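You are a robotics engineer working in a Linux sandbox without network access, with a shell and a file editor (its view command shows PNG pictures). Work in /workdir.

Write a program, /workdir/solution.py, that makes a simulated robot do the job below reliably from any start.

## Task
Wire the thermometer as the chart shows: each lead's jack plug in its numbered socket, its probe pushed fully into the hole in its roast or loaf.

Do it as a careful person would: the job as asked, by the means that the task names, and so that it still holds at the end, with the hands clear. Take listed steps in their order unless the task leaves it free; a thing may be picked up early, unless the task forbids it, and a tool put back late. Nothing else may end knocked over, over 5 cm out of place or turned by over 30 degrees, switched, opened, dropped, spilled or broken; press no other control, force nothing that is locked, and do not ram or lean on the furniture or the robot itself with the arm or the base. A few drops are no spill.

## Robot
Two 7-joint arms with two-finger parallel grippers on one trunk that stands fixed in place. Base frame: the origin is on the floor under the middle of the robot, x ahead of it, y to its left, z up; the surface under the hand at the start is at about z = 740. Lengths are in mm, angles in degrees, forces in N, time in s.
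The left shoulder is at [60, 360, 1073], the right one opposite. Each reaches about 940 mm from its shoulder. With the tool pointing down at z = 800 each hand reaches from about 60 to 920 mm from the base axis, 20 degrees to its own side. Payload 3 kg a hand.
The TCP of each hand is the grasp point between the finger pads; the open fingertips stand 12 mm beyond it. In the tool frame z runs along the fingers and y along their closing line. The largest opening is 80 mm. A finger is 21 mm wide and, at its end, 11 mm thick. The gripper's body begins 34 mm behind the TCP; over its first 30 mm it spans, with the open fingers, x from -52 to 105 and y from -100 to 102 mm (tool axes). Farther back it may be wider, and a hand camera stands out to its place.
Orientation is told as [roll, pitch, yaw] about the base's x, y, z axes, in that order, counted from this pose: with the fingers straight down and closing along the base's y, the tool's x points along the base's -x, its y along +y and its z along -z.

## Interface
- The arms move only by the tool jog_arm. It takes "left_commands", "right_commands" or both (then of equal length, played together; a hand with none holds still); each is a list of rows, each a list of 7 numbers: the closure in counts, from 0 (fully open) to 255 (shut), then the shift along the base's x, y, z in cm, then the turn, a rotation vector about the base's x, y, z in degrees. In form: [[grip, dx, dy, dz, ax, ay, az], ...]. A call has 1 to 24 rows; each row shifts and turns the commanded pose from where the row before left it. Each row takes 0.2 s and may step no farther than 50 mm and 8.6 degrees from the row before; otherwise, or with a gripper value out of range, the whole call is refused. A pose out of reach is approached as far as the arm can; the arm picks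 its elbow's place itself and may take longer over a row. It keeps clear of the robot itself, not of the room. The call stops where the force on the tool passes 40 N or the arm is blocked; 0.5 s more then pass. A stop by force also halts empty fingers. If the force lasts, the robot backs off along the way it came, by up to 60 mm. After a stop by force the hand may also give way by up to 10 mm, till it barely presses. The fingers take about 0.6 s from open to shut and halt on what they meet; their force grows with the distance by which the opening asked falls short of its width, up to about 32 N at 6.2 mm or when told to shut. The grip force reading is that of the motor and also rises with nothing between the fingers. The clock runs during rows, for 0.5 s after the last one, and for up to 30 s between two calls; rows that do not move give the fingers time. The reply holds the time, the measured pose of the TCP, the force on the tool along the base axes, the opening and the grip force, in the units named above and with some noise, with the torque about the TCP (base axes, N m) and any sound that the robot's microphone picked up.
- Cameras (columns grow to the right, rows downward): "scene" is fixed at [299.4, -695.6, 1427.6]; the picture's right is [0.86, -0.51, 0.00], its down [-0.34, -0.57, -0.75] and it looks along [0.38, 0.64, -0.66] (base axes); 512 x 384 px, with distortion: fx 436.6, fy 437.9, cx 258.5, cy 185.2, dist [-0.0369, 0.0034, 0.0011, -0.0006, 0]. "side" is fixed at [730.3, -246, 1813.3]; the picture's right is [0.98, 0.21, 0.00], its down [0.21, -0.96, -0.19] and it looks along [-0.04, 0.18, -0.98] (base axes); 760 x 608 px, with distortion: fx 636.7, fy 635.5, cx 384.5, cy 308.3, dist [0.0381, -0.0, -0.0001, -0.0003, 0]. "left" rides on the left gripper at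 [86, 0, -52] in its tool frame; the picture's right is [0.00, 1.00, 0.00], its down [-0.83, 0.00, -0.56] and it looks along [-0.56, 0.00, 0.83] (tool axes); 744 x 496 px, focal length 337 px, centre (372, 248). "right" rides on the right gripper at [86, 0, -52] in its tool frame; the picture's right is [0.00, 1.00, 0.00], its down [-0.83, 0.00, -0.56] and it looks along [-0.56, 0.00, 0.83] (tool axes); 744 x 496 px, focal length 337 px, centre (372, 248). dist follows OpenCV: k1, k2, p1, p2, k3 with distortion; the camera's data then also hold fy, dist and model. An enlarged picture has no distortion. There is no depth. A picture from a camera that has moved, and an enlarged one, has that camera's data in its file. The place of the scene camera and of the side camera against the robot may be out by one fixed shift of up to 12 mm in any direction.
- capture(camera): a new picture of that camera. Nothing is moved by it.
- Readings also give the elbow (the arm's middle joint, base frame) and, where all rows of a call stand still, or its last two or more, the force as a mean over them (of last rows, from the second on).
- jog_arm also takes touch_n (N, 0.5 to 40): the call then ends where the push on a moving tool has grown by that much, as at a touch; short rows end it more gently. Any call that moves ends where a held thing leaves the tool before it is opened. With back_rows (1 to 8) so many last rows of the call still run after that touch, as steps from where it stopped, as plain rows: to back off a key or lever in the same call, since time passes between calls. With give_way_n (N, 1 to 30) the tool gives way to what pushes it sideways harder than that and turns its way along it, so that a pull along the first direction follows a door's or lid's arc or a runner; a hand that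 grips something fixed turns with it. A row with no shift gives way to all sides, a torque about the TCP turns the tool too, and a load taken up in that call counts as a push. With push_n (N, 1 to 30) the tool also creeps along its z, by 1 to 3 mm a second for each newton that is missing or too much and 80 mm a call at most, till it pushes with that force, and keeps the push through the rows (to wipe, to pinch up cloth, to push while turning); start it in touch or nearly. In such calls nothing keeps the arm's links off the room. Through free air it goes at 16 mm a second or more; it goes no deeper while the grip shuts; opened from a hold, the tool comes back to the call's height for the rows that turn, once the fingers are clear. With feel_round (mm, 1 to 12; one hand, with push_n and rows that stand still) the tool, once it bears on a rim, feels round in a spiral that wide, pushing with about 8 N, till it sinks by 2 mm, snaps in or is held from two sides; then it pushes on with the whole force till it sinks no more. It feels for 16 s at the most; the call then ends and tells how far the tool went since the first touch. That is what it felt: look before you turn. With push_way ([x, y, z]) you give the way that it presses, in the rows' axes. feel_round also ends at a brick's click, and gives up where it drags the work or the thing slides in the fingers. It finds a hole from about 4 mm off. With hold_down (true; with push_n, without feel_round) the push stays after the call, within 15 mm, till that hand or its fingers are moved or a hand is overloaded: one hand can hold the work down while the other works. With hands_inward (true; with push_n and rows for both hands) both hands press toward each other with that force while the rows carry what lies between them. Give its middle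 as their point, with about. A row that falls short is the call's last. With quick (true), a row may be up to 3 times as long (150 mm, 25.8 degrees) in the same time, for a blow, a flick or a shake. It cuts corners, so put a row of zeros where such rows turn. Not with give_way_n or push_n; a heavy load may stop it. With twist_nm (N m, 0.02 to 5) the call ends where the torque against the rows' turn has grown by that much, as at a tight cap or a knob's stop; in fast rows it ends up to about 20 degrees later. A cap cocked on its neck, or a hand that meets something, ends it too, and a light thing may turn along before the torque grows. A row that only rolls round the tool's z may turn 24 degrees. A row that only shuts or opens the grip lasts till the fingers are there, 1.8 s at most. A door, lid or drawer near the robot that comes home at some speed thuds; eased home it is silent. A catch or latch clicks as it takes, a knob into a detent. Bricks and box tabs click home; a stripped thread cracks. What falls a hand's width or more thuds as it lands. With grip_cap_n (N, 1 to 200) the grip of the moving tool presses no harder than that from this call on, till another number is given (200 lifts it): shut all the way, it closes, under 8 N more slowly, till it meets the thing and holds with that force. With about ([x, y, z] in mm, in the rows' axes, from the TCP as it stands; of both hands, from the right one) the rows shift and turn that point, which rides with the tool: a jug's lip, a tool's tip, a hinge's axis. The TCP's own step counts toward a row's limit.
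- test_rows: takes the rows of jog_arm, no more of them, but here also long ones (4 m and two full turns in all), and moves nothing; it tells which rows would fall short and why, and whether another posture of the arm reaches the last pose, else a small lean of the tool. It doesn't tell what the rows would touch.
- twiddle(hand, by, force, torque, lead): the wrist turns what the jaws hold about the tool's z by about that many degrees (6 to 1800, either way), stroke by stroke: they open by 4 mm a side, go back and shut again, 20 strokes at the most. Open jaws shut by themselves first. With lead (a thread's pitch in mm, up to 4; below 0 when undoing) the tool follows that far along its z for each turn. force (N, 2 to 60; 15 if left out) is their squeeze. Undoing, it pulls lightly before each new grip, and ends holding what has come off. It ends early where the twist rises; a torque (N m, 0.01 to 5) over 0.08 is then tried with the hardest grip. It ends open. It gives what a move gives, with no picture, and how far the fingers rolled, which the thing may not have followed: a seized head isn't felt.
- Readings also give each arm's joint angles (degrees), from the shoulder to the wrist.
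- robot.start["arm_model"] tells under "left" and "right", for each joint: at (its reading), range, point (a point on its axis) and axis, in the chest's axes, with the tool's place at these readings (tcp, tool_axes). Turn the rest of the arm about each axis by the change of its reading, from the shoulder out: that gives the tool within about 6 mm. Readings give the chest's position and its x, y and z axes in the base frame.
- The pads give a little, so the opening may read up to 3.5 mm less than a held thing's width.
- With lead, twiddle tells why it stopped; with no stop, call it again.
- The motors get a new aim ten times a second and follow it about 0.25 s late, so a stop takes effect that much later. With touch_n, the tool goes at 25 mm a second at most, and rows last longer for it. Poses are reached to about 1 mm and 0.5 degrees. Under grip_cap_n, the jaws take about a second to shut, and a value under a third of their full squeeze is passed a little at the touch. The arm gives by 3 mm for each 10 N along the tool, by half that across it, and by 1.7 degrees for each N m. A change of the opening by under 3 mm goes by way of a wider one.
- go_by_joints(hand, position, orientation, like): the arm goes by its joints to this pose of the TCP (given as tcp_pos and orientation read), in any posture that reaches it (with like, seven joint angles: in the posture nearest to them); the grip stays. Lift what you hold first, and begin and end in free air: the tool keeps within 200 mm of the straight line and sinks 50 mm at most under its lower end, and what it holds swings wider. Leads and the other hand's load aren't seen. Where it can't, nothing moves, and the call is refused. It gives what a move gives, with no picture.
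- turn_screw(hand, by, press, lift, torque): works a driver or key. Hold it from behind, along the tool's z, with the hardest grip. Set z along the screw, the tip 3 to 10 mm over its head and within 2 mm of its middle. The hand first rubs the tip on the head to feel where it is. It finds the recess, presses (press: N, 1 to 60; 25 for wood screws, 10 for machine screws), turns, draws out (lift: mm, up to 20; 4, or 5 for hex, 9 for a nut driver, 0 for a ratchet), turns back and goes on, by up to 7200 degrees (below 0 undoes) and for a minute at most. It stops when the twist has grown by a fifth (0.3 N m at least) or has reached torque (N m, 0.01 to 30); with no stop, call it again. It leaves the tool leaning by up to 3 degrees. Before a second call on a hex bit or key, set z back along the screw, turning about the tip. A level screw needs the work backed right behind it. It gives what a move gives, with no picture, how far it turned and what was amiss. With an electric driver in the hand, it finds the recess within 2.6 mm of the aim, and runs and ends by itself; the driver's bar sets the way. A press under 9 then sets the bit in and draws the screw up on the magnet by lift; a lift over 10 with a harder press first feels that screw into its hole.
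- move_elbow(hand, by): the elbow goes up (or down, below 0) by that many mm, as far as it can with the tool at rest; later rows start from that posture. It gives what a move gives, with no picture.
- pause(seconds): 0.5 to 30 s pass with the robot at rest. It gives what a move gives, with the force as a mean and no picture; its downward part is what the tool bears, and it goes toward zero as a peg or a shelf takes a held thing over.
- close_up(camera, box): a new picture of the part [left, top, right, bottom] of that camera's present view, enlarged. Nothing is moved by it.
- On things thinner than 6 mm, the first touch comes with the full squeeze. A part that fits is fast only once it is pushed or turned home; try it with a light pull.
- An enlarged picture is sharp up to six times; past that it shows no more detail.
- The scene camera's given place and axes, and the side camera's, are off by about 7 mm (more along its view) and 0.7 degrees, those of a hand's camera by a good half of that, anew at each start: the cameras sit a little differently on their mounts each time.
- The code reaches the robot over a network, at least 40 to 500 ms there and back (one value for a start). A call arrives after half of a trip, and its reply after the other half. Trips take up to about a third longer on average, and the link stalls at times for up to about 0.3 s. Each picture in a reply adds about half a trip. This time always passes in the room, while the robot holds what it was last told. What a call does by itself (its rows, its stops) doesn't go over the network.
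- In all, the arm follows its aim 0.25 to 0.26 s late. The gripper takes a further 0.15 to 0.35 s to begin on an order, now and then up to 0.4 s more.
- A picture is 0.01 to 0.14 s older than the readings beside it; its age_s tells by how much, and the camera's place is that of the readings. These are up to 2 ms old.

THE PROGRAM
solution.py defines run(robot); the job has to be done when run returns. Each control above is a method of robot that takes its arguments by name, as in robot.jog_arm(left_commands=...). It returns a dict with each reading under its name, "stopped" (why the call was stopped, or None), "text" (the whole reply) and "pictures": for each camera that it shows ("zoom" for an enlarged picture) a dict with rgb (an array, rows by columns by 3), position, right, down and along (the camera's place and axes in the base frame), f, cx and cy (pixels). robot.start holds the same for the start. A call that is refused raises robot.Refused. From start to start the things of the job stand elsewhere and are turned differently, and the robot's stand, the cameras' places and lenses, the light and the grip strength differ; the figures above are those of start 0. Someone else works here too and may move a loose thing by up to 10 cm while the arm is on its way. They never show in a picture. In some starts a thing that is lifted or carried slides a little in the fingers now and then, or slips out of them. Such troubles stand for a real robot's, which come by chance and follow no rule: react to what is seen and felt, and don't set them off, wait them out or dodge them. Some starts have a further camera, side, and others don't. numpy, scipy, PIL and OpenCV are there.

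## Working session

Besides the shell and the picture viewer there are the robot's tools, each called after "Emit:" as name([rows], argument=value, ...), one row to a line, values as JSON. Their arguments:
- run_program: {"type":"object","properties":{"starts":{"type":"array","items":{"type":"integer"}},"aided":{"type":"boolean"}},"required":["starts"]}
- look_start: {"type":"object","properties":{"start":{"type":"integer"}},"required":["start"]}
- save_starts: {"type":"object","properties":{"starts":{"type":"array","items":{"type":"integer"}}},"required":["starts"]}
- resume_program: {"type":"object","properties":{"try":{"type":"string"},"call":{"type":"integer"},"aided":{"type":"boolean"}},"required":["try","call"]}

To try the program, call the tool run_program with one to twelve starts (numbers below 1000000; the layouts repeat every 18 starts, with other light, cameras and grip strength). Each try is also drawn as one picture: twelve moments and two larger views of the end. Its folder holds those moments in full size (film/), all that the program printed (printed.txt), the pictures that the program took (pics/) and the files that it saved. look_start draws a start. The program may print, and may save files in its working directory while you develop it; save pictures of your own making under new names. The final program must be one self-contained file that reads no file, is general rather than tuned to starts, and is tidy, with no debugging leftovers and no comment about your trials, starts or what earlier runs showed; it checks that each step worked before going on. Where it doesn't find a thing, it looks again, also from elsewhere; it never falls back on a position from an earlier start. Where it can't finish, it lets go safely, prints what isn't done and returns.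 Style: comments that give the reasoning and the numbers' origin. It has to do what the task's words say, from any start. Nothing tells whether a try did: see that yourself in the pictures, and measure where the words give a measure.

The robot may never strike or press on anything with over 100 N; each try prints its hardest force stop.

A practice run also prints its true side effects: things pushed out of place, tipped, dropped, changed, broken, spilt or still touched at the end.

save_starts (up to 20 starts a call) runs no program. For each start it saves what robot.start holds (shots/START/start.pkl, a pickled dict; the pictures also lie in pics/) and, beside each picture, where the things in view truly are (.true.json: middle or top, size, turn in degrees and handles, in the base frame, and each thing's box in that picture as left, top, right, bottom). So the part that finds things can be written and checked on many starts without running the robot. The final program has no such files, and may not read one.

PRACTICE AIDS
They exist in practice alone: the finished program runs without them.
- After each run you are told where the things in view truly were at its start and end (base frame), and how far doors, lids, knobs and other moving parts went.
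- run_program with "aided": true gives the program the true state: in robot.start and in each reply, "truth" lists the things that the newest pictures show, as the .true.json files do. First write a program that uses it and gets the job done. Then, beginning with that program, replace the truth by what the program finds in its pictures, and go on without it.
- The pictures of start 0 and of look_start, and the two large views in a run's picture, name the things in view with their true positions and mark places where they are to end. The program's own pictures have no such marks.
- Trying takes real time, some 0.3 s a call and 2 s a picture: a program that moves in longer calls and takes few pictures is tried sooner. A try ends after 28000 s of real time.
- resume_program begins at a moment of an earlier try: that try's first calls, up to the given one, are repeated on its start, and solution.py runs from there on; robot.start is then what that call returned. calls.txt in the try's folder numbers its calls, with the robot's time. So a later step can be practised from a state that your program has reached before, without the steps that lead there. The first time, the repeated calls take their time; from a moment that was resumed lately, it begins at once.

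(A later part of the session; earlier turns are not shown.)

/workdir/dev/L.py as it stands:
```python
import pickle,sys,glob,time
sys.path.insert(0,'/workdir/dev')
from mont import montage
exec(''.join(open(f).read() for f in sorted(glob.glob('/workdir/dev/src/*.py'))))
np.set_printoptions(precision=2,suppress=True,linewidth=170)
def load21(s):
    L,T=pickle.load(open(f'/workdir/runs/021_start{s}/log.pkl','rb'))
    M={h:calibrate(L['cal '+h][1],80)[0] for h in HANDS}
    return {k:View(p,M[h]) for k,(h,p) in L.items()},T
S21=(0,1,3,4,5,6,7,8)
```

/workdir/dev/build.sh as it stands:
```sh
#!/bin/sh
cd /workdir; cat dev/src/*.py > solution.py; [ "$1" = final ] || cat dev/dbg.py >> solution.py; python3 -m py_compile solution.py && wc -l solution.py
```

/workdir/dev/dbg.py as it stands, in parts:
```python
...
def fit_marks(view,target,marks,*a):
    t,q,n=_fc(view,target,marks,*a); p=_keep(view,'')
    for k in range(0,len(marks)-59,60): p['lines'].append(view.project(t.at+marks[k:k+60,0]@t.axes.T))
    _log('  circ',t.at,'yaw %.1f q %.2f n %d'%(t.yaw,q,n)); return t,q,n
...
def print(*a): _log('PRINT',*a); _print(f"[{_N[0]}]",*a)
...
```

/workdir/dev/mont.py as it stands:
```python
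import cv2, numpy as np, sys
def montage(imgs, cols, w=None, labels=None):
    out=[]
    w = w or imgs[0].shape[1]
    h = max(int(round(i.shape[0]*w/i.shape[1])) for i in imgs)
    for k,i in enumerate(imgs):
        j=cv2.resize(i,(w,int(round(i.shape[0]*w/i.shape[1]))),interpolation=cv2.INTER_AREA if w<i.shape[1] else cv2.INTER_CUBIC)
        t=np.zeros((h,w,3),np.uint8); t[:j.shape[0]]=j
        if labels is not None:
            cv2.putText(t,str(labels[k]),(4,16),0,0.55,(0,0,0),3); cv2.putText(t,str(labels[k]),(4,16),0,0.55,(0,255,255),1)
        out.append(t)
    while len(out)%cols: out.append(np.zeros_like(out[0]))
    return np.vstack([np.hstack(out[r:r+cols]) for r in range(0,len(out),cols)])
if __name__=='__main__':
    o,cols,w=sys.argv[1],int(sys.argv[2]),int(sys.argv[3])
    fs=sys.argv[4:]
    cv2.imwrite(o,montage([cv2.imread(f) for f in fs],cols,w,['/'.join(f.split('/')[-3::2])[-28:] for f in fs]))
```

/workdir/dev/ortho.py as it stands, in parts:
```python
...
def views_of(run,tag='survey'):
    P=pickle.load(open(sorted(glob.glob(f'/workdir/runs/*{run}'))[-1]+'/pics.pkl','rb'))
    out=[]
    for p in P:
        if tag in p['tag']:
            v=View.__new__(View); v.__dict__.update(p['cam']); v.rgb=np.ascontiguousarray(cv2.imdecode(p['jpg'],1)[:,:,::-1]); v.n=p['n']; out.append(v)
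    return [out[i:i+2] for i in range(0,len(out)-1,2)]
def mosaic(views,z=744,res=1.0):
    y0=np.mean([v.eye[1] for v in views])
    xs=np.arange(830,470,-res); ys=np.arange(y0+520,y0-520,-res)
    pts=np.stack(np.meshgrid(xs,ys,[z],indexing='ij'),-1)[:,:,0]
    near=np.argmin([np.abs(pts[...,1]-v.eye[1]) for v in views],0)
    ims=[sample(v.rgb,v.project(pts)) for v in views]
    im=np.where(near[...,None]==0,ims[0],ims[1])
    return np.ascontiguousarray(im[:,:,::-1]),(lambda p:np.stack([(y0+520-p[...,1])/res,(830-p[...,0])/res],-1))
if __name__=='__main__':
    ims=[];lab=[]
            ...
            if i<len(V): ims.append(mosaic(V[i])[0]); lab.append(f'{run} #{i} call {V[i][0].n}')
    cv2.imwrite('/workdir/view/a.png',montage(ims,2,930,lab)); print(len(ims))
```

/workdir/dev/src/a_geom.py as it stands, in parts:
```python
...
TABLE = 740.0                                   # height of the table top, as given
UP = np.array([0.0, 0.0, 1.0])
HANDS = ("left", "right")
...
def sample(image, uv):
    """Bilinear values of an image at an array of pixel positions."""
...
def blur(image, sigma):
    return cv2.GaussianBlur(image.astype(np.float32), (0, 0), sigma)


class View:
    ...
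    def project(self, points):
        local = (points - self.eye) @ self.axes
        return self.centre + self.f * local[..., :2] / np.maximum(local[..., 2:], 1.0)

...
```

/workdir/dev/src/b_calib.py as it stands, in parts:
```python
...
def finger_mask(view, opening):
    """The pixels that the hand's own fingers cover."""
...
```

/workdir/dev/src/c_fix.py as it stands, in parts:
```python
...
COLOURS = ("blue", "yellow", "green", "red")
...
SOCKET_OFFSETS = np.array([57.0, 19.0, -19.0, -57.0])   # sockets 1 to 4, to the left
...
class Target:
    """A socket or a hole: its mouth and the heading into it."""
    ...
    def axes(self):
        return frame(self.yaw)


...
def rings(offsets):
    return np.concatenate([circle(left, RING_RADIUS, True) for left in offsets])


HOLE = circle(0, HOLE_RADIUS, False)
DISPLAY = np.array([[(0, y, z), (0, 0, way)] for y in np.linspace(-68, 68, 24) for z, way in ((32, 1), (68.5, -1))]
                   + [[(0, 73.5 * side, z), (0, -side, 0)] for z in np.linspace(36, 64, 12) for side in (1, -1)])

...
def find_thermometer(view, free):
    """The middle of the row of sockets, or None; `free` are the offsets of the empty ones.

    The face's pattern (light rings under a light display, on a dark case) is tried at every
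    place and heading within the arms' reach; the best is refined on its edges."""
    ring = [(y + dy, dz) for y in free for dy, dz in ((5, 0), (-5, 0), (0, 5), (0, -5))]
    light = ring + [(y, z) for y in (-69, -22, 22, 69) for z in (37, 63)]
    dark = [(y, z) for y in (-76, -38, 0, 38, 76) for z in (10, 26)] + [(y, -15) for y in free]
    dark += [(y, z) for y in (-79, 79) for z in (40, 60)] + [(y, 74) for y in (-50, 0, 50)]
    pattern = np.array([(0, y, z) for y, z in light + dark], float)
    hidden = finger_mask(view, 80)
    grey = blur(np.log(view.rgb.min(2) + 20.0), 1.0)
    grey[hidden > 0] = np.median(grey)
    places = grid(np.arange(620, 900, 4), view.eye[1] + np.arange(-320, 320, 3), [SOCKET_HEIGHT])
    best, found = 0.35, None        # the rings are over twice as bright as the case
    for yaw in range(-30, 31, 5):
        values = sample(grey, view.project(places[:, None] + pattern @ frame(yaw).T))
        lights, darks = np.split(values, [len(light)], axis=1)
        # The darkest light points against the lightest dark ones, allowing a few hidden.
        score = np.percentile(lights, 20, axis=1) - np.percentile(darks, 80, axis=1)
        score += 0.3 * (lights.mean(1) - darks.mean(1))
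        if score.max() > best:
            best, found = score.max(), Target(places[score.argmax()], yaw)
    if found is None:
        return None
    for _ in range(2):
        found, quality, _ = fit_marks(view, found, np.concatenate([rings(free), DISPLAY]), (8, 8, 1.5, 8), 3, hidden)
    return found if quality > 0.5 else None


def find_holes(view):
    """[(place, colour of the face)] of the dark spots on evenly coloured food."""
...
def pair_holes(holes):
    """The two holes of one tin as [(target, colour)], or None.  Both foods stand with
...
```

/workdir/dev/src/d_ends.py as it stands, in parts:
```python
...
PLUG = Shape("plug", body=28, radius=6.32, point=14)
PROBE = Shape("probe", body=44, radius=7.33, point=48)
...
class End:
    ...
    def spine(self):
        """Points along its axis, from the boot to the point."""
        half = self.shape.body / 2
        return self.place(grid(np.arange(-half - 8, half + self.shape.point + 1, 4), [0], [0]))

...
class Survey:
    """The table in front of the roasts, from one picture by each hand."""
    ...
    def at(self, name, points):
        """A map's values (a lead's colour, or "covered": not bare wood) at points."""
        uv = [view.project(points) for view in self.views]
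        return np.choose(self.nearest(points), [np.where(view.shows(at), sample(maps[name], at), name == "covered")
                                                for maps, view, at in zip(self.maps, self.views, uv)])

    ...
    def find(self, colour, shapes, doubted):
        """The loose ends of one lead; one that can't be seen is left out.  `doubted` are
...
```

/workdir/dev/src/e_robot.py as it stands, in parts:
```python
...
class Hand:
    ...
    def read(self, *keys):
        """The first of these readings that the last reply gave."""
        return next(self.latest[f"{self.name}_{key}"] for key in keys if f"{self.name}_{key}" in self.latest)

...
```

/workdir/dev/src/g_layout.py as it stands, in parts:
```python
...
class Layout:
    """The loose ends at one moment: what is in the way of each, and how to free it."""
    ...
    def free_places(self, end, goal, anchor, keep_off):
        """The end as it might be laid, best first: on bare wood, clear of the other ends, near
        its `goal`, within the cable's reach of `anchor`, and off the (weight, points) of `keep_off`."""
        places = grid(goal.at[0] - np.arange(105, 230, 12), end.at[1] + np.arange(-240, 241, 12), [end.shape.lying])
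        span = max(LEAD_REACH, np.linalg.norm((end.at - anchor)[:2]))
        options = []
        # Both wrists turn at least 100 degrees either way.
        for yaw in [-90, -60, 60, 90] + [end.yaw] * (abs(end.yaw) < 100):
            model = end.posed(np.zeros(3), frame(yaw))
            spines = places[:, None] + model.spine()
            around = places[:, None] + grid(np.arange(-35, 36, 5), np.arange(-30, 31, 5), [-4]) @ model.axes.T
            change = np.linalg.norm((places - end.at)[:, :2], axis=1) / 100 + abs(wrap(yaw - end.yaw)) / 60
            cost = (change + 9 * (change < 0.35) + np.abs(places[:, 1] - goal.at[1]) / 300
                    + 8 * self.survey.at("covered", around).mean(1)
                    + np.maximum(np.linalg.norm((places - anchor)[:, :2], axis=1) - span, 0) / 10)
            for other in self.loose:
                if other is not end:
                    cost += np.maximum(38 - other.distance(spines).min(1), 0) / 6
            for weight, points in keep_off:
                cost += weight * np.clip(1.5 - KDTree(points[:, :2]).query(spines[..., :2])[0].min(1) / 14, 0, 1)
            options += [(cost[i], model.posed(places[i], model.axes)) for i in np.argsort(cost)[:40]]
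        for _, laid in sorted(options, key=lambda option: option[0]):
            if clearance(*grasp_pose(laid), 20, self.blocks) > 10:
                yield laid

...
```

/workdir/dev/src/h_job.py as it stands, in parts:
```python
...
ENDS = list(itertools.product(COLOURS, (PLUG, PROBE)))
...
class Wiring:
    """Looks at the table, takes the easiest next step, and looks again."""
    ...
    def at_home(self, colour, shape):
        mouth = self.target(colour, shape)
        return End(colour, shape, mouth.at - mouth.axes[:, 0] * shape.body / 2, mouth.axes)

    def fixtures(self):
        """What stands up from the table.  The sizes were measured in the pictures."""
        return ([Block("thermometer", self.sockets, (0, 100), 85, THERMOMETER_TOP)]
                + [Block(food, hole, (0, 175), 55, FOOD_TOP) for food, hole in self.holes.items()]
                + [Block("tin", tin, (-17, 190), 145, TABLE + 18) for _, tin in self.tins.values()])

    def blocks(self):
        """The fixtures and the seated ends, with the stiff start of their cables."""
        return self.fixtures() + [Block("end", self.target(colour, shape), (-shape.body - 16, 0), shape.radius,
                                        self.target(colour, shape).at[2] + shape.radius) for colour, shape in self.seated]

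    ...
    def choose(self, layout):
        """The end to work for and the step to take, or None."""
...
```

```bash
                best = min(best, (rank + cost, (end, step)), key=lambda option: option[0])
        return best[1]

    def rolls(self, held, target):
        """Rolls about the end's axis, best first: the hand's wide body has to pass the
        neighbours that stand farther forward than the target."""
        own = "thermometer" if held.shape is PLUG else dict(self.chart)[held.colour]
        blocks = [block for block in self.blocks() if block.name != own]

        def room(roll):
            poses = [holding_pose(held, target, gap, roll) for gap in (10, -held.shape.point - 3)]
            return min(clearance(tcp, tool, 20, blocks) for tcp, tool in poses)

        rooms = {roll: room(roll) for roll in sorted(range(-30, 31, 10), key=abs)}
        return sorted((roll for roll in rooms if rooms[roll] > min(1, max(rooms.values()) - 1)),
                      key=lambda roll: -min(rooms[roll], 7))

    def carry_path(self, start, held, target, roll):
        """Poses from above the place of picking to before the target.  The hand turns only
        where its body (radius 112) is clear of all that stands."""
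        free = min([self.sockets.at[0] - 8] + [hole.at[0] - 10 for hole in self.holes.values()]) - 120
        tcp, tool = holding_pose(held, target, 30, roll)
        before = tcp - target.axes[:, 0] * max(0, tcp[0] - free)
        return [(np.r_[min(start[0][0], free), start[0][1], CARRY], start[1]),
                (np.r_[before[:2], CARRY], tool), (tcp - UP * 4, tool)]

    # ---- doing

    def rake(self, end, start, distance):
        self.missed.append(start)
        rake(self.hands_for(start[1])[0], start, distance)
        self.awkward.discard(end.key)

    def move(self, end, moves):
        self.effort[end.key] += 0.5
        for _, radius, path in moves:
            for hand in self.hands_for(end.at[1]):
                if hand.reaches(from_above(*path[0]) + path[1:]):
                    self.missed.append(path[0][0])
                    lay_aside(hand, end.colour, radius, path)
                    return self.awkward.discard(end.key)
        raise Trouble(f"no hand can lay the {end} aside")

    def seat(self, end, cable_near):
        target, (tcp, tool) = self.target(*end.key), grasp_pose(end)
        held = end.posed(end.at, frame(end.yaw)).into(tcp, tool)
        try:
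            for hand, roll in itertools.product(self.hands_for(end.at[1]), self.rolls(held, target)):
                home = holding_pose(held, target, -end.shape.point - 8, roll)
                if hand.reaches(from_above(tcp, tool) + self.carry_path((tcp, tool), held, target, roll) + [home]):
                    break
            else:
                raise Awkward("no hand reaches both it and its place")
            held = grasp(hand, end, cable_near)
        except Awkward:
            self.awkward.add(end.key)
            raise
        except NotThere:
            self.doubted.append(end)
            raise

        trail = [(hand.tcp, hand.tool), (np.r_[hand.tcp[:2], CARRY], hand.tool)]
        try:
            carry(hand, *trail[1])
            held = see_held(hand, held)[0]
            if room_at_face(held, target, 4.5, roll) < 0:     # it has to enter so far to hold itself in line
                raise Trouble("it is held too near its point")
            for pose in self.carry_path(trail[1], held, target, roll):
                carry(hand, *pose)
                trail.append(pose)
            marks = rings(self.free_sockets() - self.socket_offset(end.colour)) if end.shape is PLUG else HOLE
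            mouth = Insertion(hand, held, target, roll, marks).run()
        except Trouble as trouble:
            if hand.opening > GRIPS[end.shape]["held"][0] - 2:
                put_back(hand, trail)
            if len(trail) > 3:
                print(f"{end}: {trouble}")
                return self.look_again(*end.key)
            raise
        hand.open_to(open_for(end.shape.radius) + 2)
        hand.shift(UP * 40 - mouth.axes[:, 0] * 20, step=15)
        self.snapped.add(end.key)
        self.seated.add(end.key)
        shove = (mouth.at - target.at) * [1, 1, 0]
        if end.shape is PROBE:
            target.at = target.at + shove
        elif np.linalg.norm(shove) > 5 and len(self.free_sockets()):
            self.look_again(*end.key)

    def work(self):
        self.look_round()
        for _ in range(45):             # eight insertions, and room for clearing and for mishaps
            choice = self.choose(self.survey())
            if choice is None:
                return
            end, step = choice
            try:
                step()
            except Trouble as trouble:
                print(f"{end}: {trouble}")
                self.effort[end.key] += 1
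            else:
                self.effort[end.key] += 0.3


def run(robot):
    job = Wiring(robot)
    try:
        job.work()
    except Trouble as trouble:
        print("Stopped:", trouble)
    for hand in job.hands.values():
        job.park(hand)
    missing = [f"{colour} {shape.name}" for colour, shape in ENDS if (colour, shape) not in job.seated]
    print("Not done: " + ", ".join(missing) if missing else "All four leads are wired.")
EOF
python3 - <<'EOF'
import re
p='/workdir/dev/src/a_geom.py'; s=open(p).read()
s=s.replace("from scipy.spatial.transform import Rotation","from scipy.spatial import KDTree\nfrom scipy.spatial.transform import Rotation")
open(p,'w').write(s)
p='/workdir/dev/src/d_ends.py'; s=open(p).read()
s=s.replace('''PROBE = Shape("probe", body=44, radius=7.33, point=48)
''','''PROBE = Shape("probe", body=44, radius=7.33, point=48)
CABLE_RADIUS = 1.9
LEAD_REACH = 430        # between the bodies' middles, with slack left in the 490 mm of cable
''')
s=s.replace('''    def __init__(self, views, blocks, seated):
        self.views, self.maps = views, []
        for view in views:''','''    def __init__(self, views, blocks, homes):
        """`homes` are the ends that should be seated; `seated` keeps those that are."""
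        self.views, self.maps = views, []
        self.seated = [end for end in homes if any(self.shows_seated(view, end) for view in views)]
        for view in views:''')
s=s.replace('''            for end in seated:
                body = np.zeros_like(hidden)
                fill_hull(body, view.project(end.place(end.shape.corners * [1.2, 1.5, 1.5])))''','''            for end in self.seated:
                body = np.zeros_like(hidden)
                fill_hull(body, view.project(end.place(end.shape.corners * [1.5, 1.8, 1.8])))''')
s=s.replace('''    def nearest(self, points):''','''    @staticmethod
    def shows_seated(view, end):
        """Whether the rear of its body, which is not seen against the food, is about in place."""
        rear = end.place(grid(np.arange(2, 13) - end.shape.body / 2, (-4, 0, 4), [0]))
        uv = view.project(rear + grid(np.arange(-8, 9, 4), np.arange(-8, 9, 2), [0])[:, None])
        return (sample(tint(view.rgb, end.colour), uv) * view.shows(uv)).mean(1).max() > 0.7

    def nearest(self, points):''')
open(p,'w').write(s)
p='/workdir/dev/dbg.py'; s=open(p).read()
a=s.index('def _chosen'); b=s.index("_wrap(Insertion,'measure'")
s=s[:a]+'''def _chosen(s,r,layout):
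    _log('LOOSE',*[f"{e} {e.at[:2].round()} {e.yaw:.0f} c{layout.cover(e):.0f};" for e in layout.loose],'GONE' if s.snapped-s.seated else '',*[c+k.name for c,k in s.snapped-s.seated])
    if r: _STATE['key']=r[0].colour+(' jack plug' if r[0].shape is PLUG else ' probe'); _log('CHOOSE',r[0])
_wrap(Wiring,'choose',_chosen)
def _pre(cls,name,f):
    g=getattr(cls,name)
    def w(s,*a,**k):
        f(s,*a); return g(s,*a,**k)
    setattr(cls,name,w)
_STEPS=[]
def _step(*a): _log('STEP',*a); _STEPS.append(f"{_N[0]}:{a[0][0]}-{str(a[1]).split()[0][0]}{str(a[1]).split()[1][1]}")
_pre(Wiring,'seat',lambda s,e,c:_step('seat',e,e.at,'%.0f'%e.yaw,c))
_pre(Wiring,'rake',lambda s,e,a,d:_step('rake',e,a,'%.0f'%d))
_pre(Wiring,'move',lambda s,e,m:_step('move',e,'cost %.1f r %.1f'%m[0][:2],m[0][2][0][0],m[0][2][1][0],m[0][2][-1][0]))
'''+s[b:]
s=s.replace("        open('log.txt','w')","        _print(' '.join(_STEPS))\n        open('log.txt','w')")
open(p,'w').write(s)
EOF
dev/build.sh
```

```text
1740 solution.py
```

```bash
cd /workdir && grep -h "CHART" runs/023_start4/log.txt | cut -c1-700; head -8 runs/023_start4/log.txt | cut -c1-150; cat > dev/t1.py <<'EOF'
from L import *
for s in S21:
    V,T=load21(s)
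    if s==0: print(list(V), list(T)[:20] if isinstance(T,dict) else type(T))
    break
EOF
python3 dev/t1.py
```

```text
[17] CHART [('blue', 'pork roast'), ('yellow', 'bread loaf'), ('green', 'beef roast'), ('red', 'meat loaf')] [array([1.6, 0.7, -7.3, -0.1, -0.1, -0.3]), array([0.4, -2.8, -8.2, 0 , 0.1, 0.4])] {'beef roast': (array([758.2, 440.4, 784.5]), 3.6), 'bread loaf': (array([766.9, 301.7, 784.5]), 3.6), 'pork roast': (array([750.8, -81.3, 784.5]), -6.3), 'meat loaf': (array([735.5, -219.7, 784.5]), -6.3)}
[3] park>aim_camera l 7 g 0 [128.8 -2.7 -83.4] [0 12 0] -> [642.6 280 1000 ] [0 12 0] F [-0.9 0.7 0.1] w 79.9 
[4] park>aim_camera r 7 g 0 [-16.5 -74.1 -126.4] [0 12 0] -> [643 -280.2 1001.8] [0 12 0] F [-0.1 0.2 -0.8] w 79.9 
[5] search>aim_camera l 10 g 0 [-5.9 -280 -98.2] [0 -27 0] -> [639.2 -0.2 902.7] [0 -15 0] F [-0.6 0.2 -0.6] w 79.9 
[6] circ [752.5 110.4 786.9] yaw -2.5 q 1.00
[7] search>aim_camera l 6 g 0 [-2.7 110.6 -0.7] -> [636.2 112.5 902.1] [0 -15 0] F [0.4 -0.1 0.3] w 79.9 
[8] circ [754.1 112.3 785.2] yaw -2.5 q 1.00
[9] search>aim_camera l 10 g 0 [64.3 -0.2 279.4] [0 -17 0] -> [698.7 113.3 1180.6] [0 -32 -1] F [0.1 -1.1 0.1] w 79.9 
[11] park>aim_camera l 11 g 0 [-55.4 279 -179.3] [0 44 1] -> [643.1 391.9 1005.4] [0 12 0] F [-0.6 -0.8 0.5] w 79.9 
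['cal left', 'cal right', 'first left', 'first right', 'survey left', 'survey right', 'tin left', 'tinz left', 'tin right', 'tinz right', 'therm', 'chart'] ['blue probe lead', 'blue jack plug', 'blue probe', 'yellow probe lead', 'yellow jack plug', 'yellow probe', 'green probe lead', 'green jack plug', 'green probe', 'red probe lead', 'red jack plug', 'red probe', 'pork roast', 'meat loaf', 'roasting tin', 'grey thermometer', 'beef roast', 'bread loaf']
```

```bash
cd /workdir && cat > dev/t1.py <<'EOF'
from L import *
for s in S21:
    V,T=load21(s); t=T['grey thermometer']; t0=time.time()
    out=[]
    for free in (SOCKET_OFFSETS,SOCKET_OFFSETS[[0]],SOCKET_OFFSETS[[2]]):
        f=find_thermometer(V['therm'],free)
        out.append(None if f is None else (np.round(f.at+f.axes[:,0]*50-t['centre'],1)[:2].tolist(),round(f.yaw,1)))
    print(s,out,t['yaw'],[len(find_holes(V['tin '+h])) for h in HANDS],[pair_holes(find_holes(V['tin '+h])) is not None for h in HANDS],'%.1f'%(time.time()-t0))
EOF
python3 dev/t1.py
cat > dev/t2.py <<'EOF'
"""offline planner test on saved survey pictures"""
import re
from ortho import *
class FakeHand:
    def __init__(s,n): s.name=n
    def reaches(s,p): return True
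def job_of(run):
    log=open(sorted(glob.glob(f'/workdir/runs/*{run}'))[-1]+'/log.txt').read()
    j=Wiring.__new__(Wiring); j.hands={n:FakeHand(n) for n in HANDS}
    c=[l for l in log.split('\n') if 'CHART' in l][0]; j.chart=eval(c[c.index('CHART')+6:c.index(')]')+2])
    H=eval(re.sub(r'(\d) ?\]',r'\1]',c[c.index('{'):]).replace('array','np.array')); j.holes={k:Target(*v) for k,v in H.items()}
    m=re.findall(r'circ \[([^\]]*)\] yaw (\S+)',log[:log.index('CHART')]); m=[x for x in m if abs(float(x[0].split()[2])-784.5)>0.15][-1]
    j.sockets=Target(list(map(float,m[0].split())),float(m[1])); j.middle=j.sockets.at[1]
    n=list(j.holes); j.tins={h:(f,Target((j.holes[f[0]].at+j.holes[f[1]].at)/2,j.holes[f[0]].yaw)) for h,f in zip(HANDS,(n[:2],n[2:]))}
    j.snapped=set(ENDS); j.seated=set(); j.effort=dict.fromkeys(ENDS,0); j.awkward=set(); j.doubted=[]; j.missed=[]
    return j
def layout_of(j,views):
    sv=Survey(views,j.fixtures(),[j.at_home(*k) for k in j.snapped]); j.seated={e.key for e in sv.seated}
    loose=[e for c in COLOURS for e in sv.find(c,[s for s in (PLUG,PROBE) if (c,s) not in j.seated],[])]
    return Layout(sv,loose,j.blocks(),[])
if __name__=='__main__':
  ims=[];lab=[]; a=sys.argv[1:]
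  for run,sel in zip(a[::2],a[1::2]):
    V=views_of(run)
    for i in map(int,sel.split(',')):
        if i>=len(V): continue
        j=job_of(run); t0=time.time(); lay=layout_of(j,V[i]); t1=time.time()
        im,px=mosaic(V[i]); P=lambda pts,col,closed=False,w=1:cv2.polylines(im,[(px(np.array(pts))*16).astype(np.int32)],closed,col,w,cv2.LINE_AA,4)
        for e in lay.loose: P(e.spine()[[0,-1]],(255,255,255)); 
        txt=[]
        j.seat=lambda e,c:txt.append(f'seat {e}')
        j.rake=lambda e,s,d:(txt.append(f'rake {e} {d:.0f}'),P([s,s-[d,0,0]],(255,0,255),w=2))
        def mv(e,m):
            txt.append(f'move {e} cost {m[0][0]:.1f} r {m[0][1]}'); P([p for p,_ in m[0][2]],(255,255,0),w=2)
            for p,t in (m[0][2][0],m[0][2][-1]): P([p+t[:,1]*22,p-t[:,1]*22],(0,0,0),w=2)
        j.move=mv
        r=j.choose(lay); t2=time.time()
        if r: r[1]()
        lab.append(f"{run[-1]}#{i} {len(j.seated)}+{len(lay.loose)} for {r and r[0]}: {' '.join(txt)}"); ims.append(im); print(lab[-1],'%.1f %.1f'%(t1-t0,t2-t1))
  cv2.imwrite('/workdir/view/a.png',montage(ims,2,930,lab))
EOF
python3 dev/t2.py 023_start4 0,2,4,29 023_start5 3,6,20 023_start1 0,8 023_start2 6 023_start3 6,12
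```

```text
0 [([-0.1, 0.7], -0.2), ([-0.7, 2.0], 2.5), ([-0.6, 0.3], -0.7)] -90.0 [2, 2] [True, True] 3.5
1 [([-0.7, 0.2], 6.7), ([-2.5, 1.4], 9.1), ([-0.6, 0.1], 6.6)] -83.0 [2, 2] [True, True] 3.7
3 [([-0.3, -0.1], 0.2), ([-1.1, 1.4], 3.1), ([-0.6, -0.2], 0.1)] -90.0 [2, 2] [True, True] 3.5
4 [([-1.0, 1.4], -2.5), ([-1.3, 2.9], 0.3), ([-4.7, -0.9], -5.6)] -92.0 [2, 2] [True, True] 3.5
5 [([0.7, 2.1], 0.2), ([0.2, 3.4], 2.9), ([-2.3, -0.3], -2.9)] -90.0 [2, 2] [True, True] 2.9
6 [([-0.5, -1.2], -1.3), ([-1.3, 0.5], 1.7), ([-0.7, -1.2], -1.3)] -91.0 [2, 2] [True, True] 2.7
7 [([-0.6, 0.6], -0.1), ([-0.4, 0.3], -0.7), ([-3.4, -1.8], -3.3)] -90.0 [2, 2] [True, True] 2.8
8 [([-1.8, 1.2], 5.2), ([-4.2, 2.8], 8.0), ([-1.9, 1.0], 5.0)] -85.0 [2, 2] [True, True] 3.6
4#0 0+8 for yellow plug: seat yellow plug 3.2 0.1Traceback (most recent call last):
  File "/workdir/dev/t2.py", line 37, in <module>
    r=j.choose(lay); t2=time.time()
  File "<string>", line 1545, in choose
  File "<string>", line 1530, in next_for
  File "<string>", line 1513, in moving
  File "<string>", line 1334, in moves
  File "<string>", line 1312, in free_places
TypeError: can't multiply sequence by non-int of type 'numpy.bool'
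```

View /workdir/view/a.png

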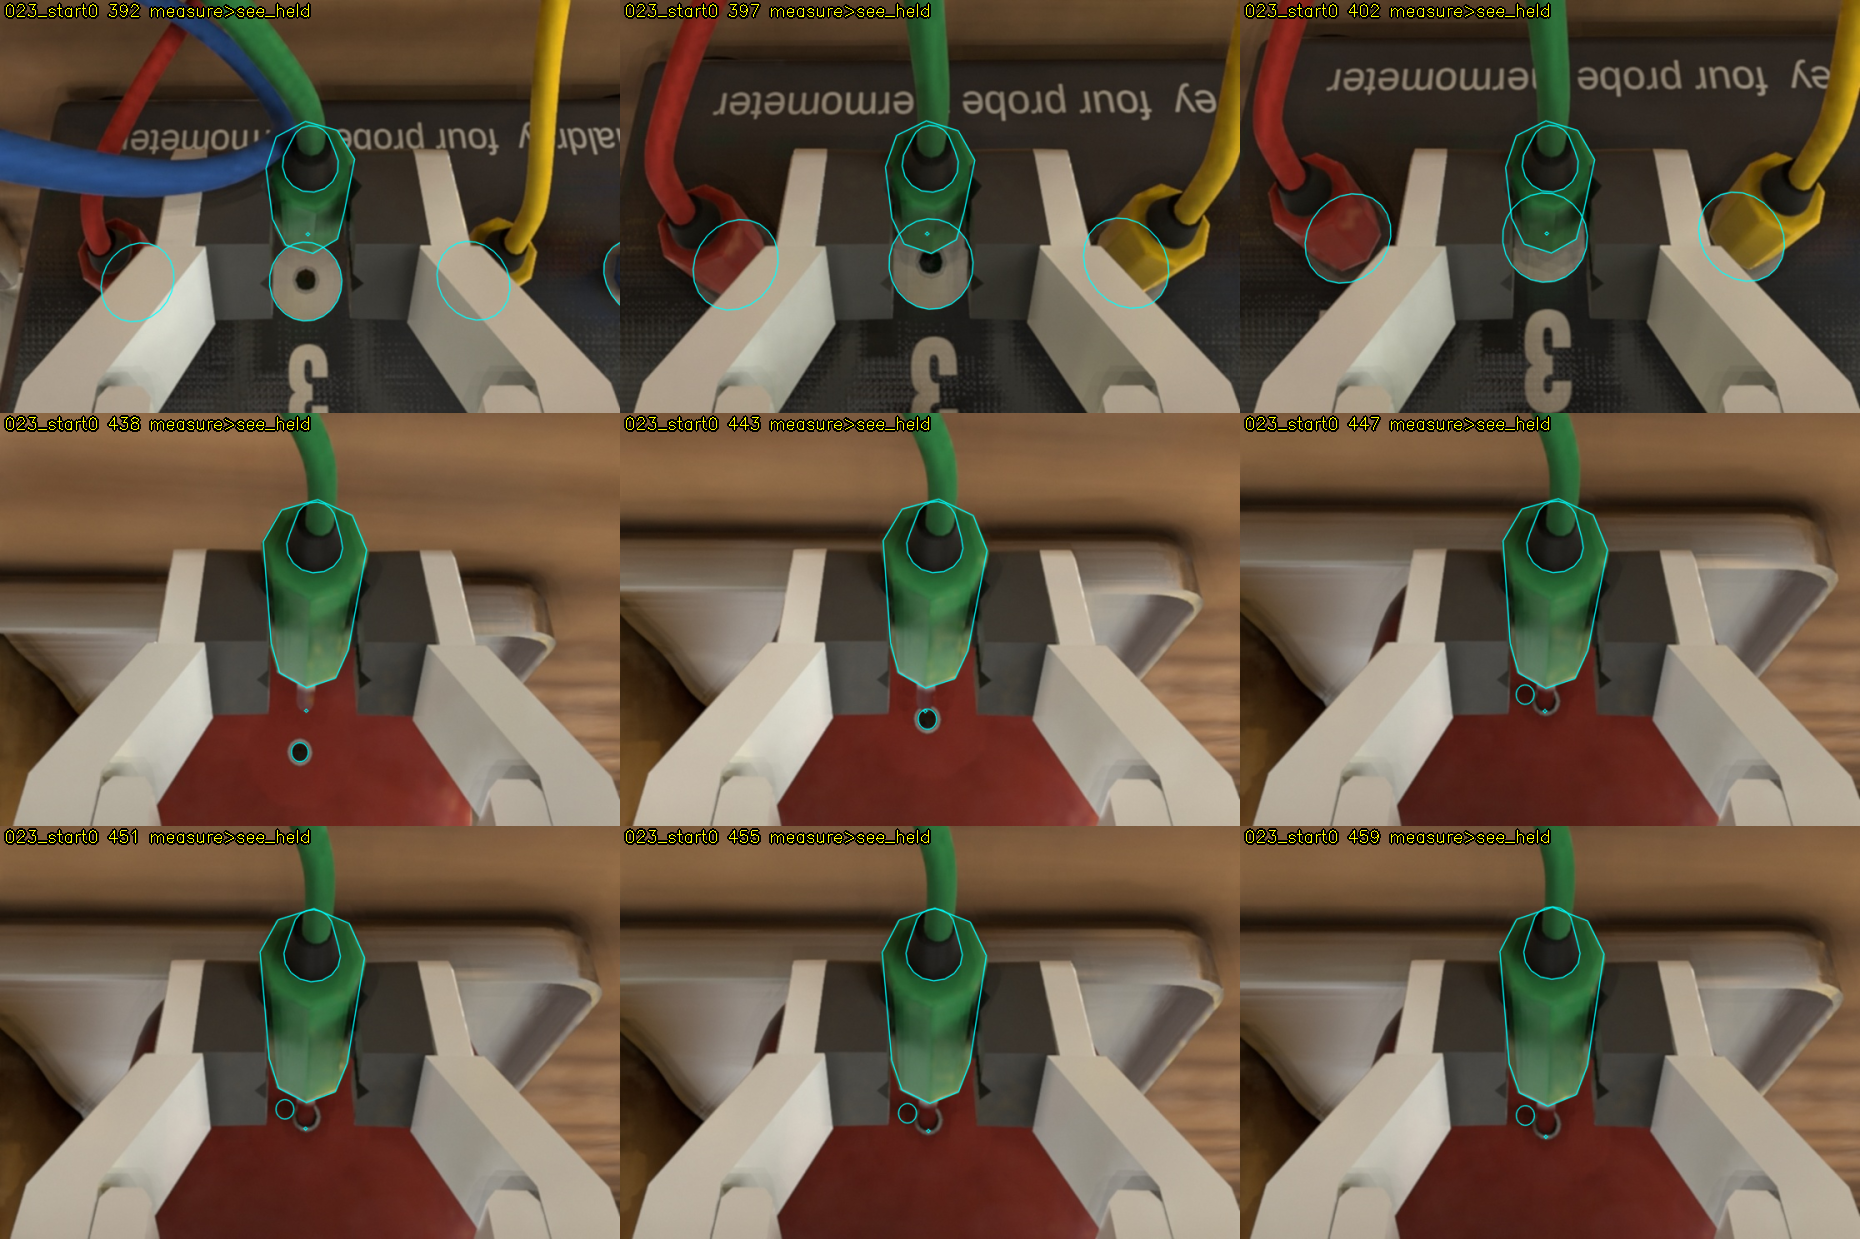

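```bash
cd /workdir && ls dev/src && wc -l dev/src/* && sed -i 's/\[end.yaw\] \* (abs(end.yaw) < 100)/([end.yaw] if abs(end.yaw) < 100 else [])/' dev/src/g_layout.py && cat > dev/t1.py <<'EOF'
from L import *
import L
base=DISPLAY.copy()
data=[]
for s in S21:
    V,T=load21(s); v=V['therm']; f=find_thermometer(v,SOCKET_OFFSETS); h=finger_mask(v,80)
    for _ in range(2): f,q,n=fit_marks(v,f,rings(SOCKET_OFFSETS),(8,8,1.5,8),3,h)
    g=blur(np.log(v.rgb.max(2)+20.0),0.8); row=[]
    for part in (base[0:48:2],base[1:48:2],base[48::2],base[49::2]):
        ds=np.arange(-5,5,0.1); prof=np.array([sample(g,v.project(f.at+(part[:,0]+d*part[:,1])@f.axes.T)).mean() for d in ds])
        row.append(ds[np.diff(blur(prof[:,None],3)[:,0]).argmax()]+0.05)
    print(s,np.round(row,1),round(f.yaw,1),T['grey thermometer']['yaw'])
EOF
python3 dev/t1.py
```

```text
a_geom.py
b_calib.py
c_fix.py
d_ends.py
e_robot.py
f_skills.py
g_layout.py
h_job.py
  157 dev/src/a_geom.py
   56 dev/src/b_calib.py
  221 dev/src/c_fix.py
  312 dev/src/d_ends.py
  113 dev/src/e_robot.py
  375 dev/src/f_skills.py
  111 dev/src/g_layout.py
  315 dev/src/h_job.py
 1660 total
0 [ 2.2 -2.8  0.3  0. ] -0.1 -90.0
1 [ 2.8 -2.9  0.3  0.1] 6.7 -83.0
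3 [ 2.6 -2.8  0.2  0. ] 0.2 -90.0
4 [ 2.7 -3.   0.4  0.1] -2.5 -92.0
5 [ 2.8 -2.7  0.3  0. ] 0.2 -90.0
6 [ 2.7 -2.9  0.2  0.1] -1.3 -91.0
7 [ 2.5 -2.8  0.2  0.1] -0.1 -90.0
8 [ 2.6 -2.9  0.3  0.1] 5.2 -85.0
```

```bash
cd /workdir && python3 - <<'EOF'
p='/workdir/dev/src/c_fix.py'; s=open(p).read()
s=s.replace("((32, 1), (68.5, -1))","((34.6, 1), (71.3, -1))").replace("[(0, 73.5 * side, z), (0, -side, 0)] for z in np.linspace(36, 64, 12)","[(0, 73.3 * side, z), (0, -side, 0)] for z in np.linspace(39, 67, 12)")
s=s.replace("for z in (37, 63)]","for z in (40, 66)]").replace("for z in (10, 26)]","for z in (10, 29)]").replace("[(y, 74) for y","[(y, 76) for y")
open(p,'w').write(s)
EOF
cat > dev/t1.py <<'EOF'
from L import *
for s in S21:
    V,T=load21(s); t=T['grey thermometer']; t0=time.time()
    out=[]
    for free in (SOCKET_OFFSETS,SOCKET_OFFSETS[[0]],SOCKET_OFFSETS[[2]]):
        f=find_thermometer(V['therm'],free)
        out.append(None if f is None else (np.round(f.at+f.axes[:,0]*50-t['centre'],1)[:2].tolist(),round(f.yaw,1)))
    print(s,out,t['yaw'])
EOF
python3 dev/t1.py; python3 dev/t2.py 023_start4 0,2,4,29 023_start5 3,6,20 023_start1 0,8 023_start2 6 023_start3 6,12
```

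```text
0 [([-0.3, 0.7], -0.1), ([-0.5, 0.6], -0.1), ([-0.5, 0.7], -0.2)] -90.0
1 [([-1.0, 0.2], 6.7), ([-1.0, 0.2], 6.8), ([-0.8, 0.1], 6.5)] -83.0
3 [([-0.5, -0.1], 0.2), ([-0.6, -0.2], 0.3), ([-0.6, -0.1], 0.3)] -90.0
4 [([-1.4, 1.4], -2.5), ([-1.3, 1.4], -2.4), ([-1.3, 1.3], -2.6)] -92.0
5 [([0.6, 2.1], 0.2), ([0.4, 2.0], 0.0), ([0.7, 2.0], 0.1)] -90.0
6 [([-0.9, -1.1], -1.2), ([-0.8, -1.0], -1.0), ([-0.9, -1.0], -1.1)] -91.0
7 [([-0.8, 0.6], -0.1), ([-0.9, 0.5], -0.1), ([-0.9, 0.6], -0.1)] -90.0
8 [([-2.1, 1.2], 5.2), ([-2.1, 1.2], 5.2), ([-2.0, 1.1], 5.0)] -85.0
4#0 0+8 for yellow plug: seat yellow plug 2.8 0.1
4#2 2+6 for blue plug: rake blue plug 61 1.8 1.1
4#4 2+6 for blue plug: rake blue plug 61 1.8 1.3
4#29 2+6 for blue plug: seat blue plug 2.2 1.5
5#3 3+5 for green plug: move blue probe cost 1.2 r 1.9 1.6 0.6
5#6 4+4 for green plug: move blue probe cost 1.3 r 7.33 1.1 0.9
5#20 5+3 for green plug: move blue probe cost 0.6 r 7.33 1.0 0.8
1#0 0+8 for blue plug: seat blue plug 3.0 0.1
1#8 4+4 for green plug: rake green plug 77 1.3 0.1
2#6 5+3 for green plug: rake green plug 70 1.0 0.1
3#6 6+2 for green plug: rake green plug 93 0.7 0.1
3#12 6+2 for green plug: seat green plug 0.7 0.1
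```

View /workdir/view/a.png

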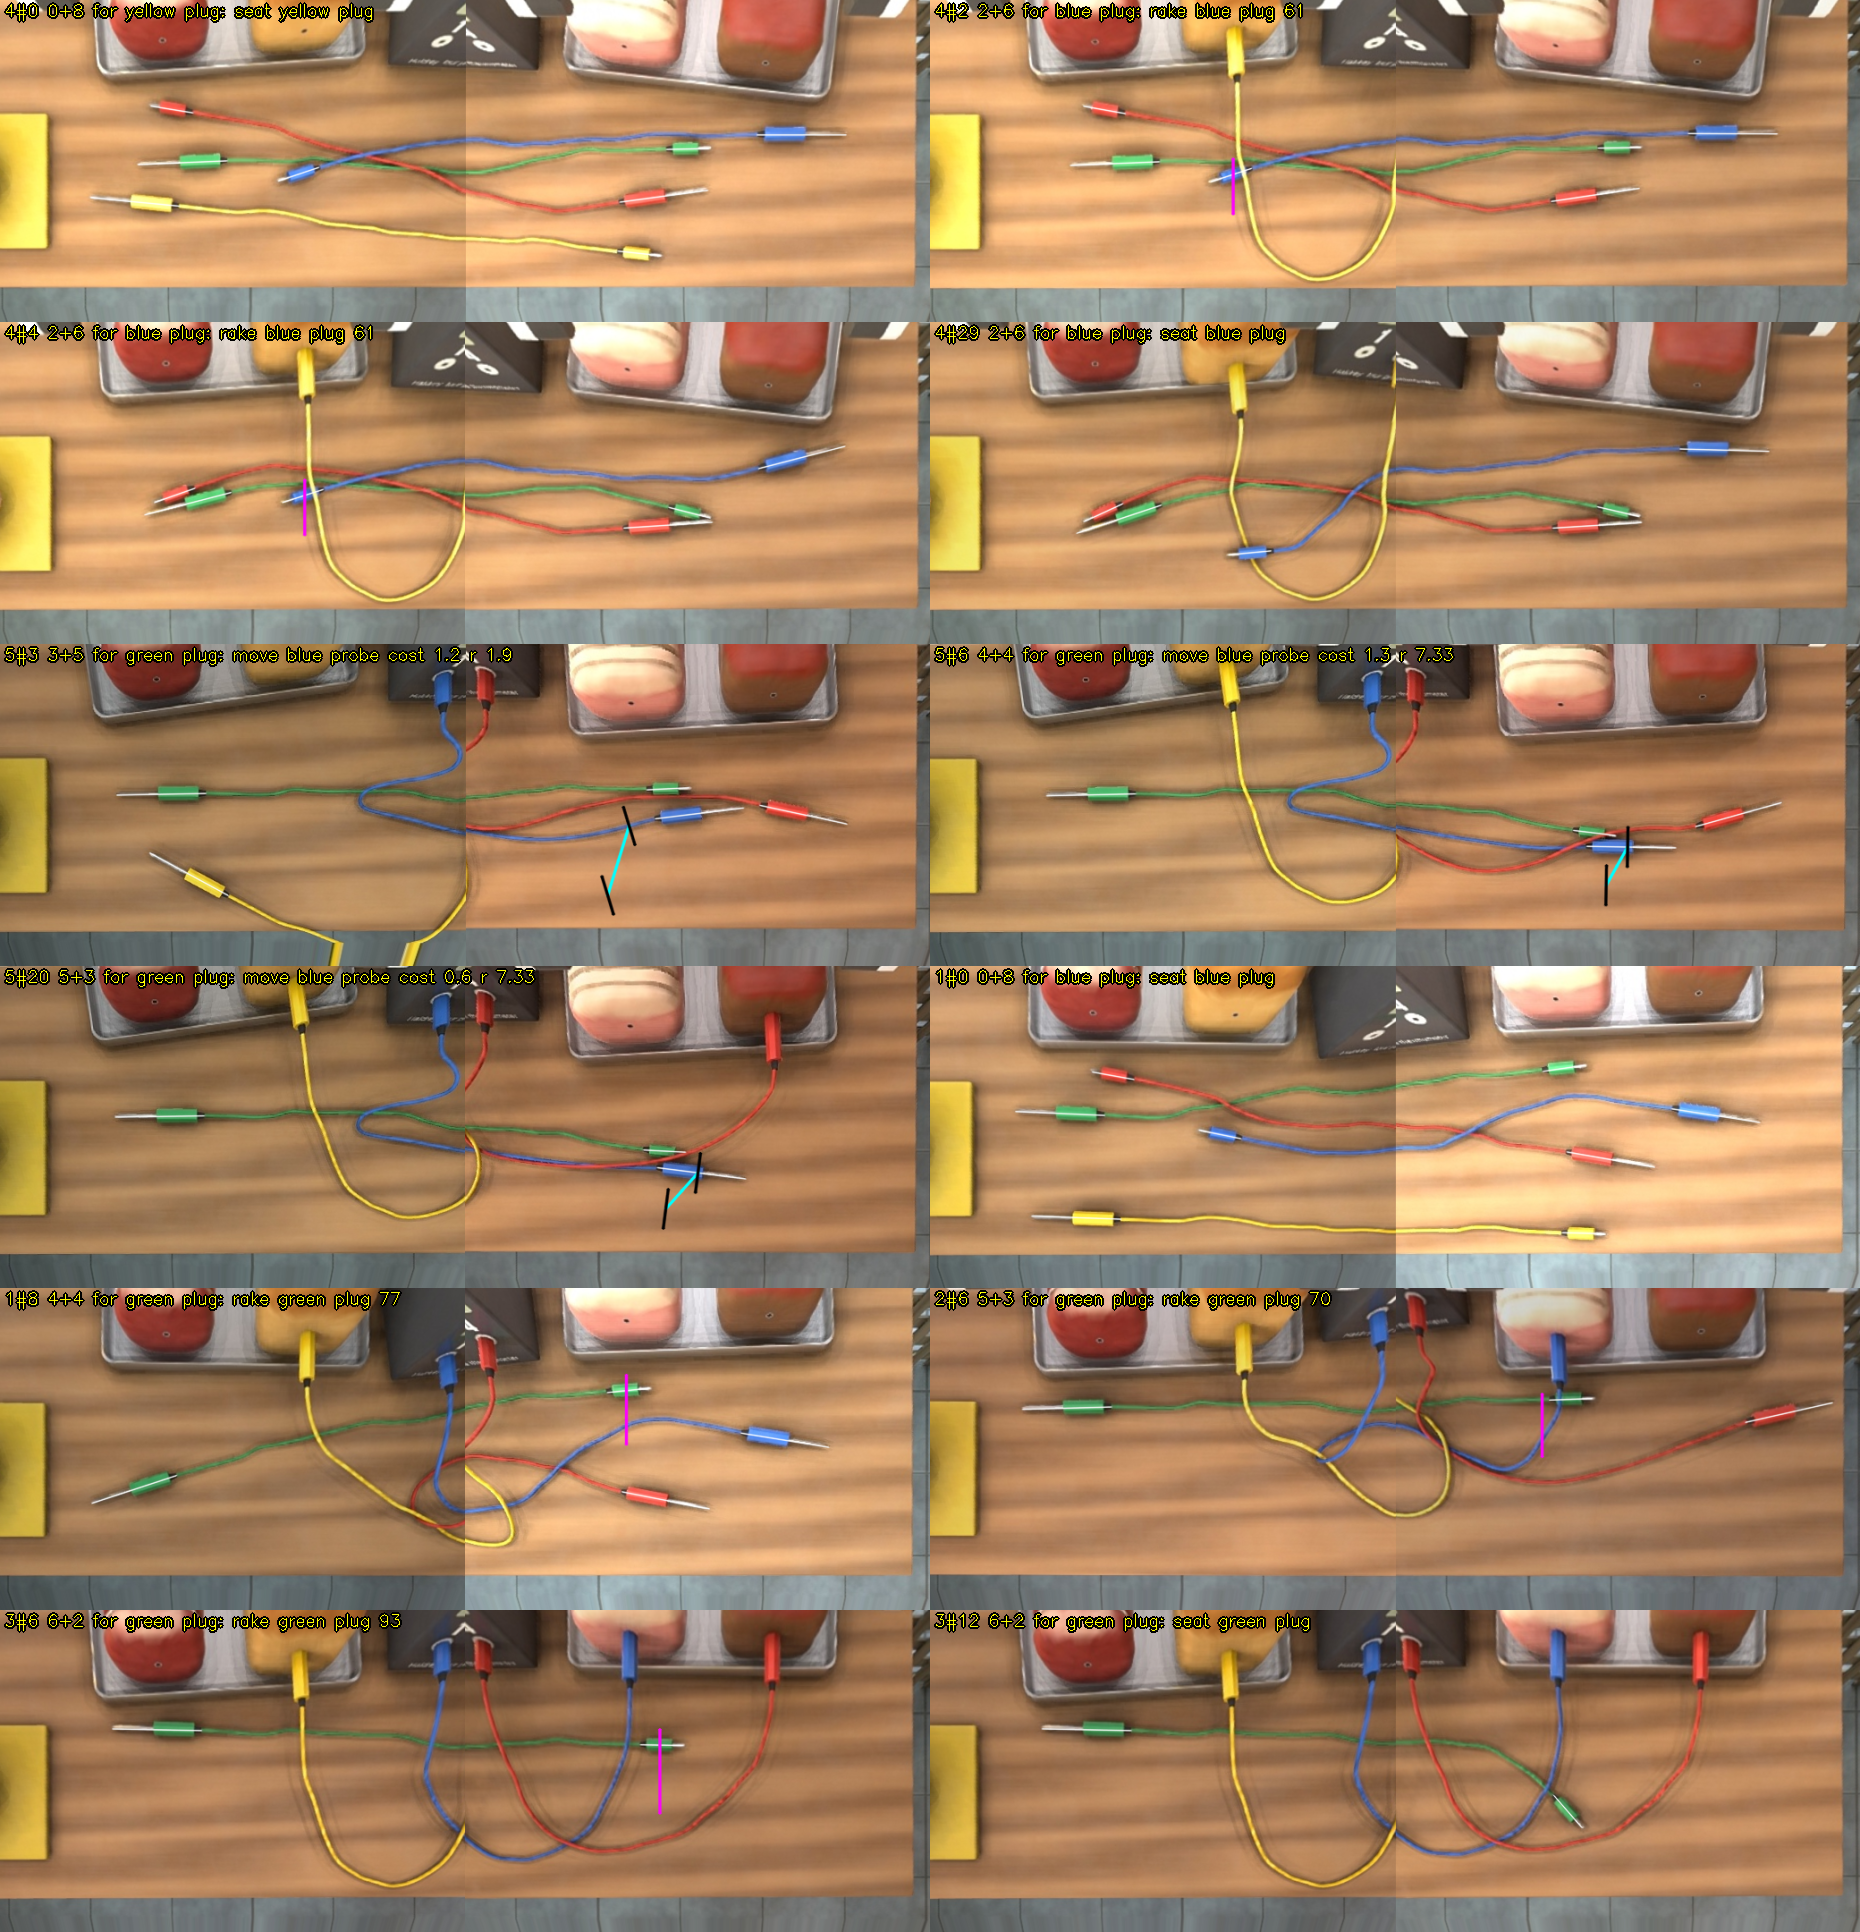

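```bash
cd /workdir && dev/build.sh
```

```text
1740 solution.py
```

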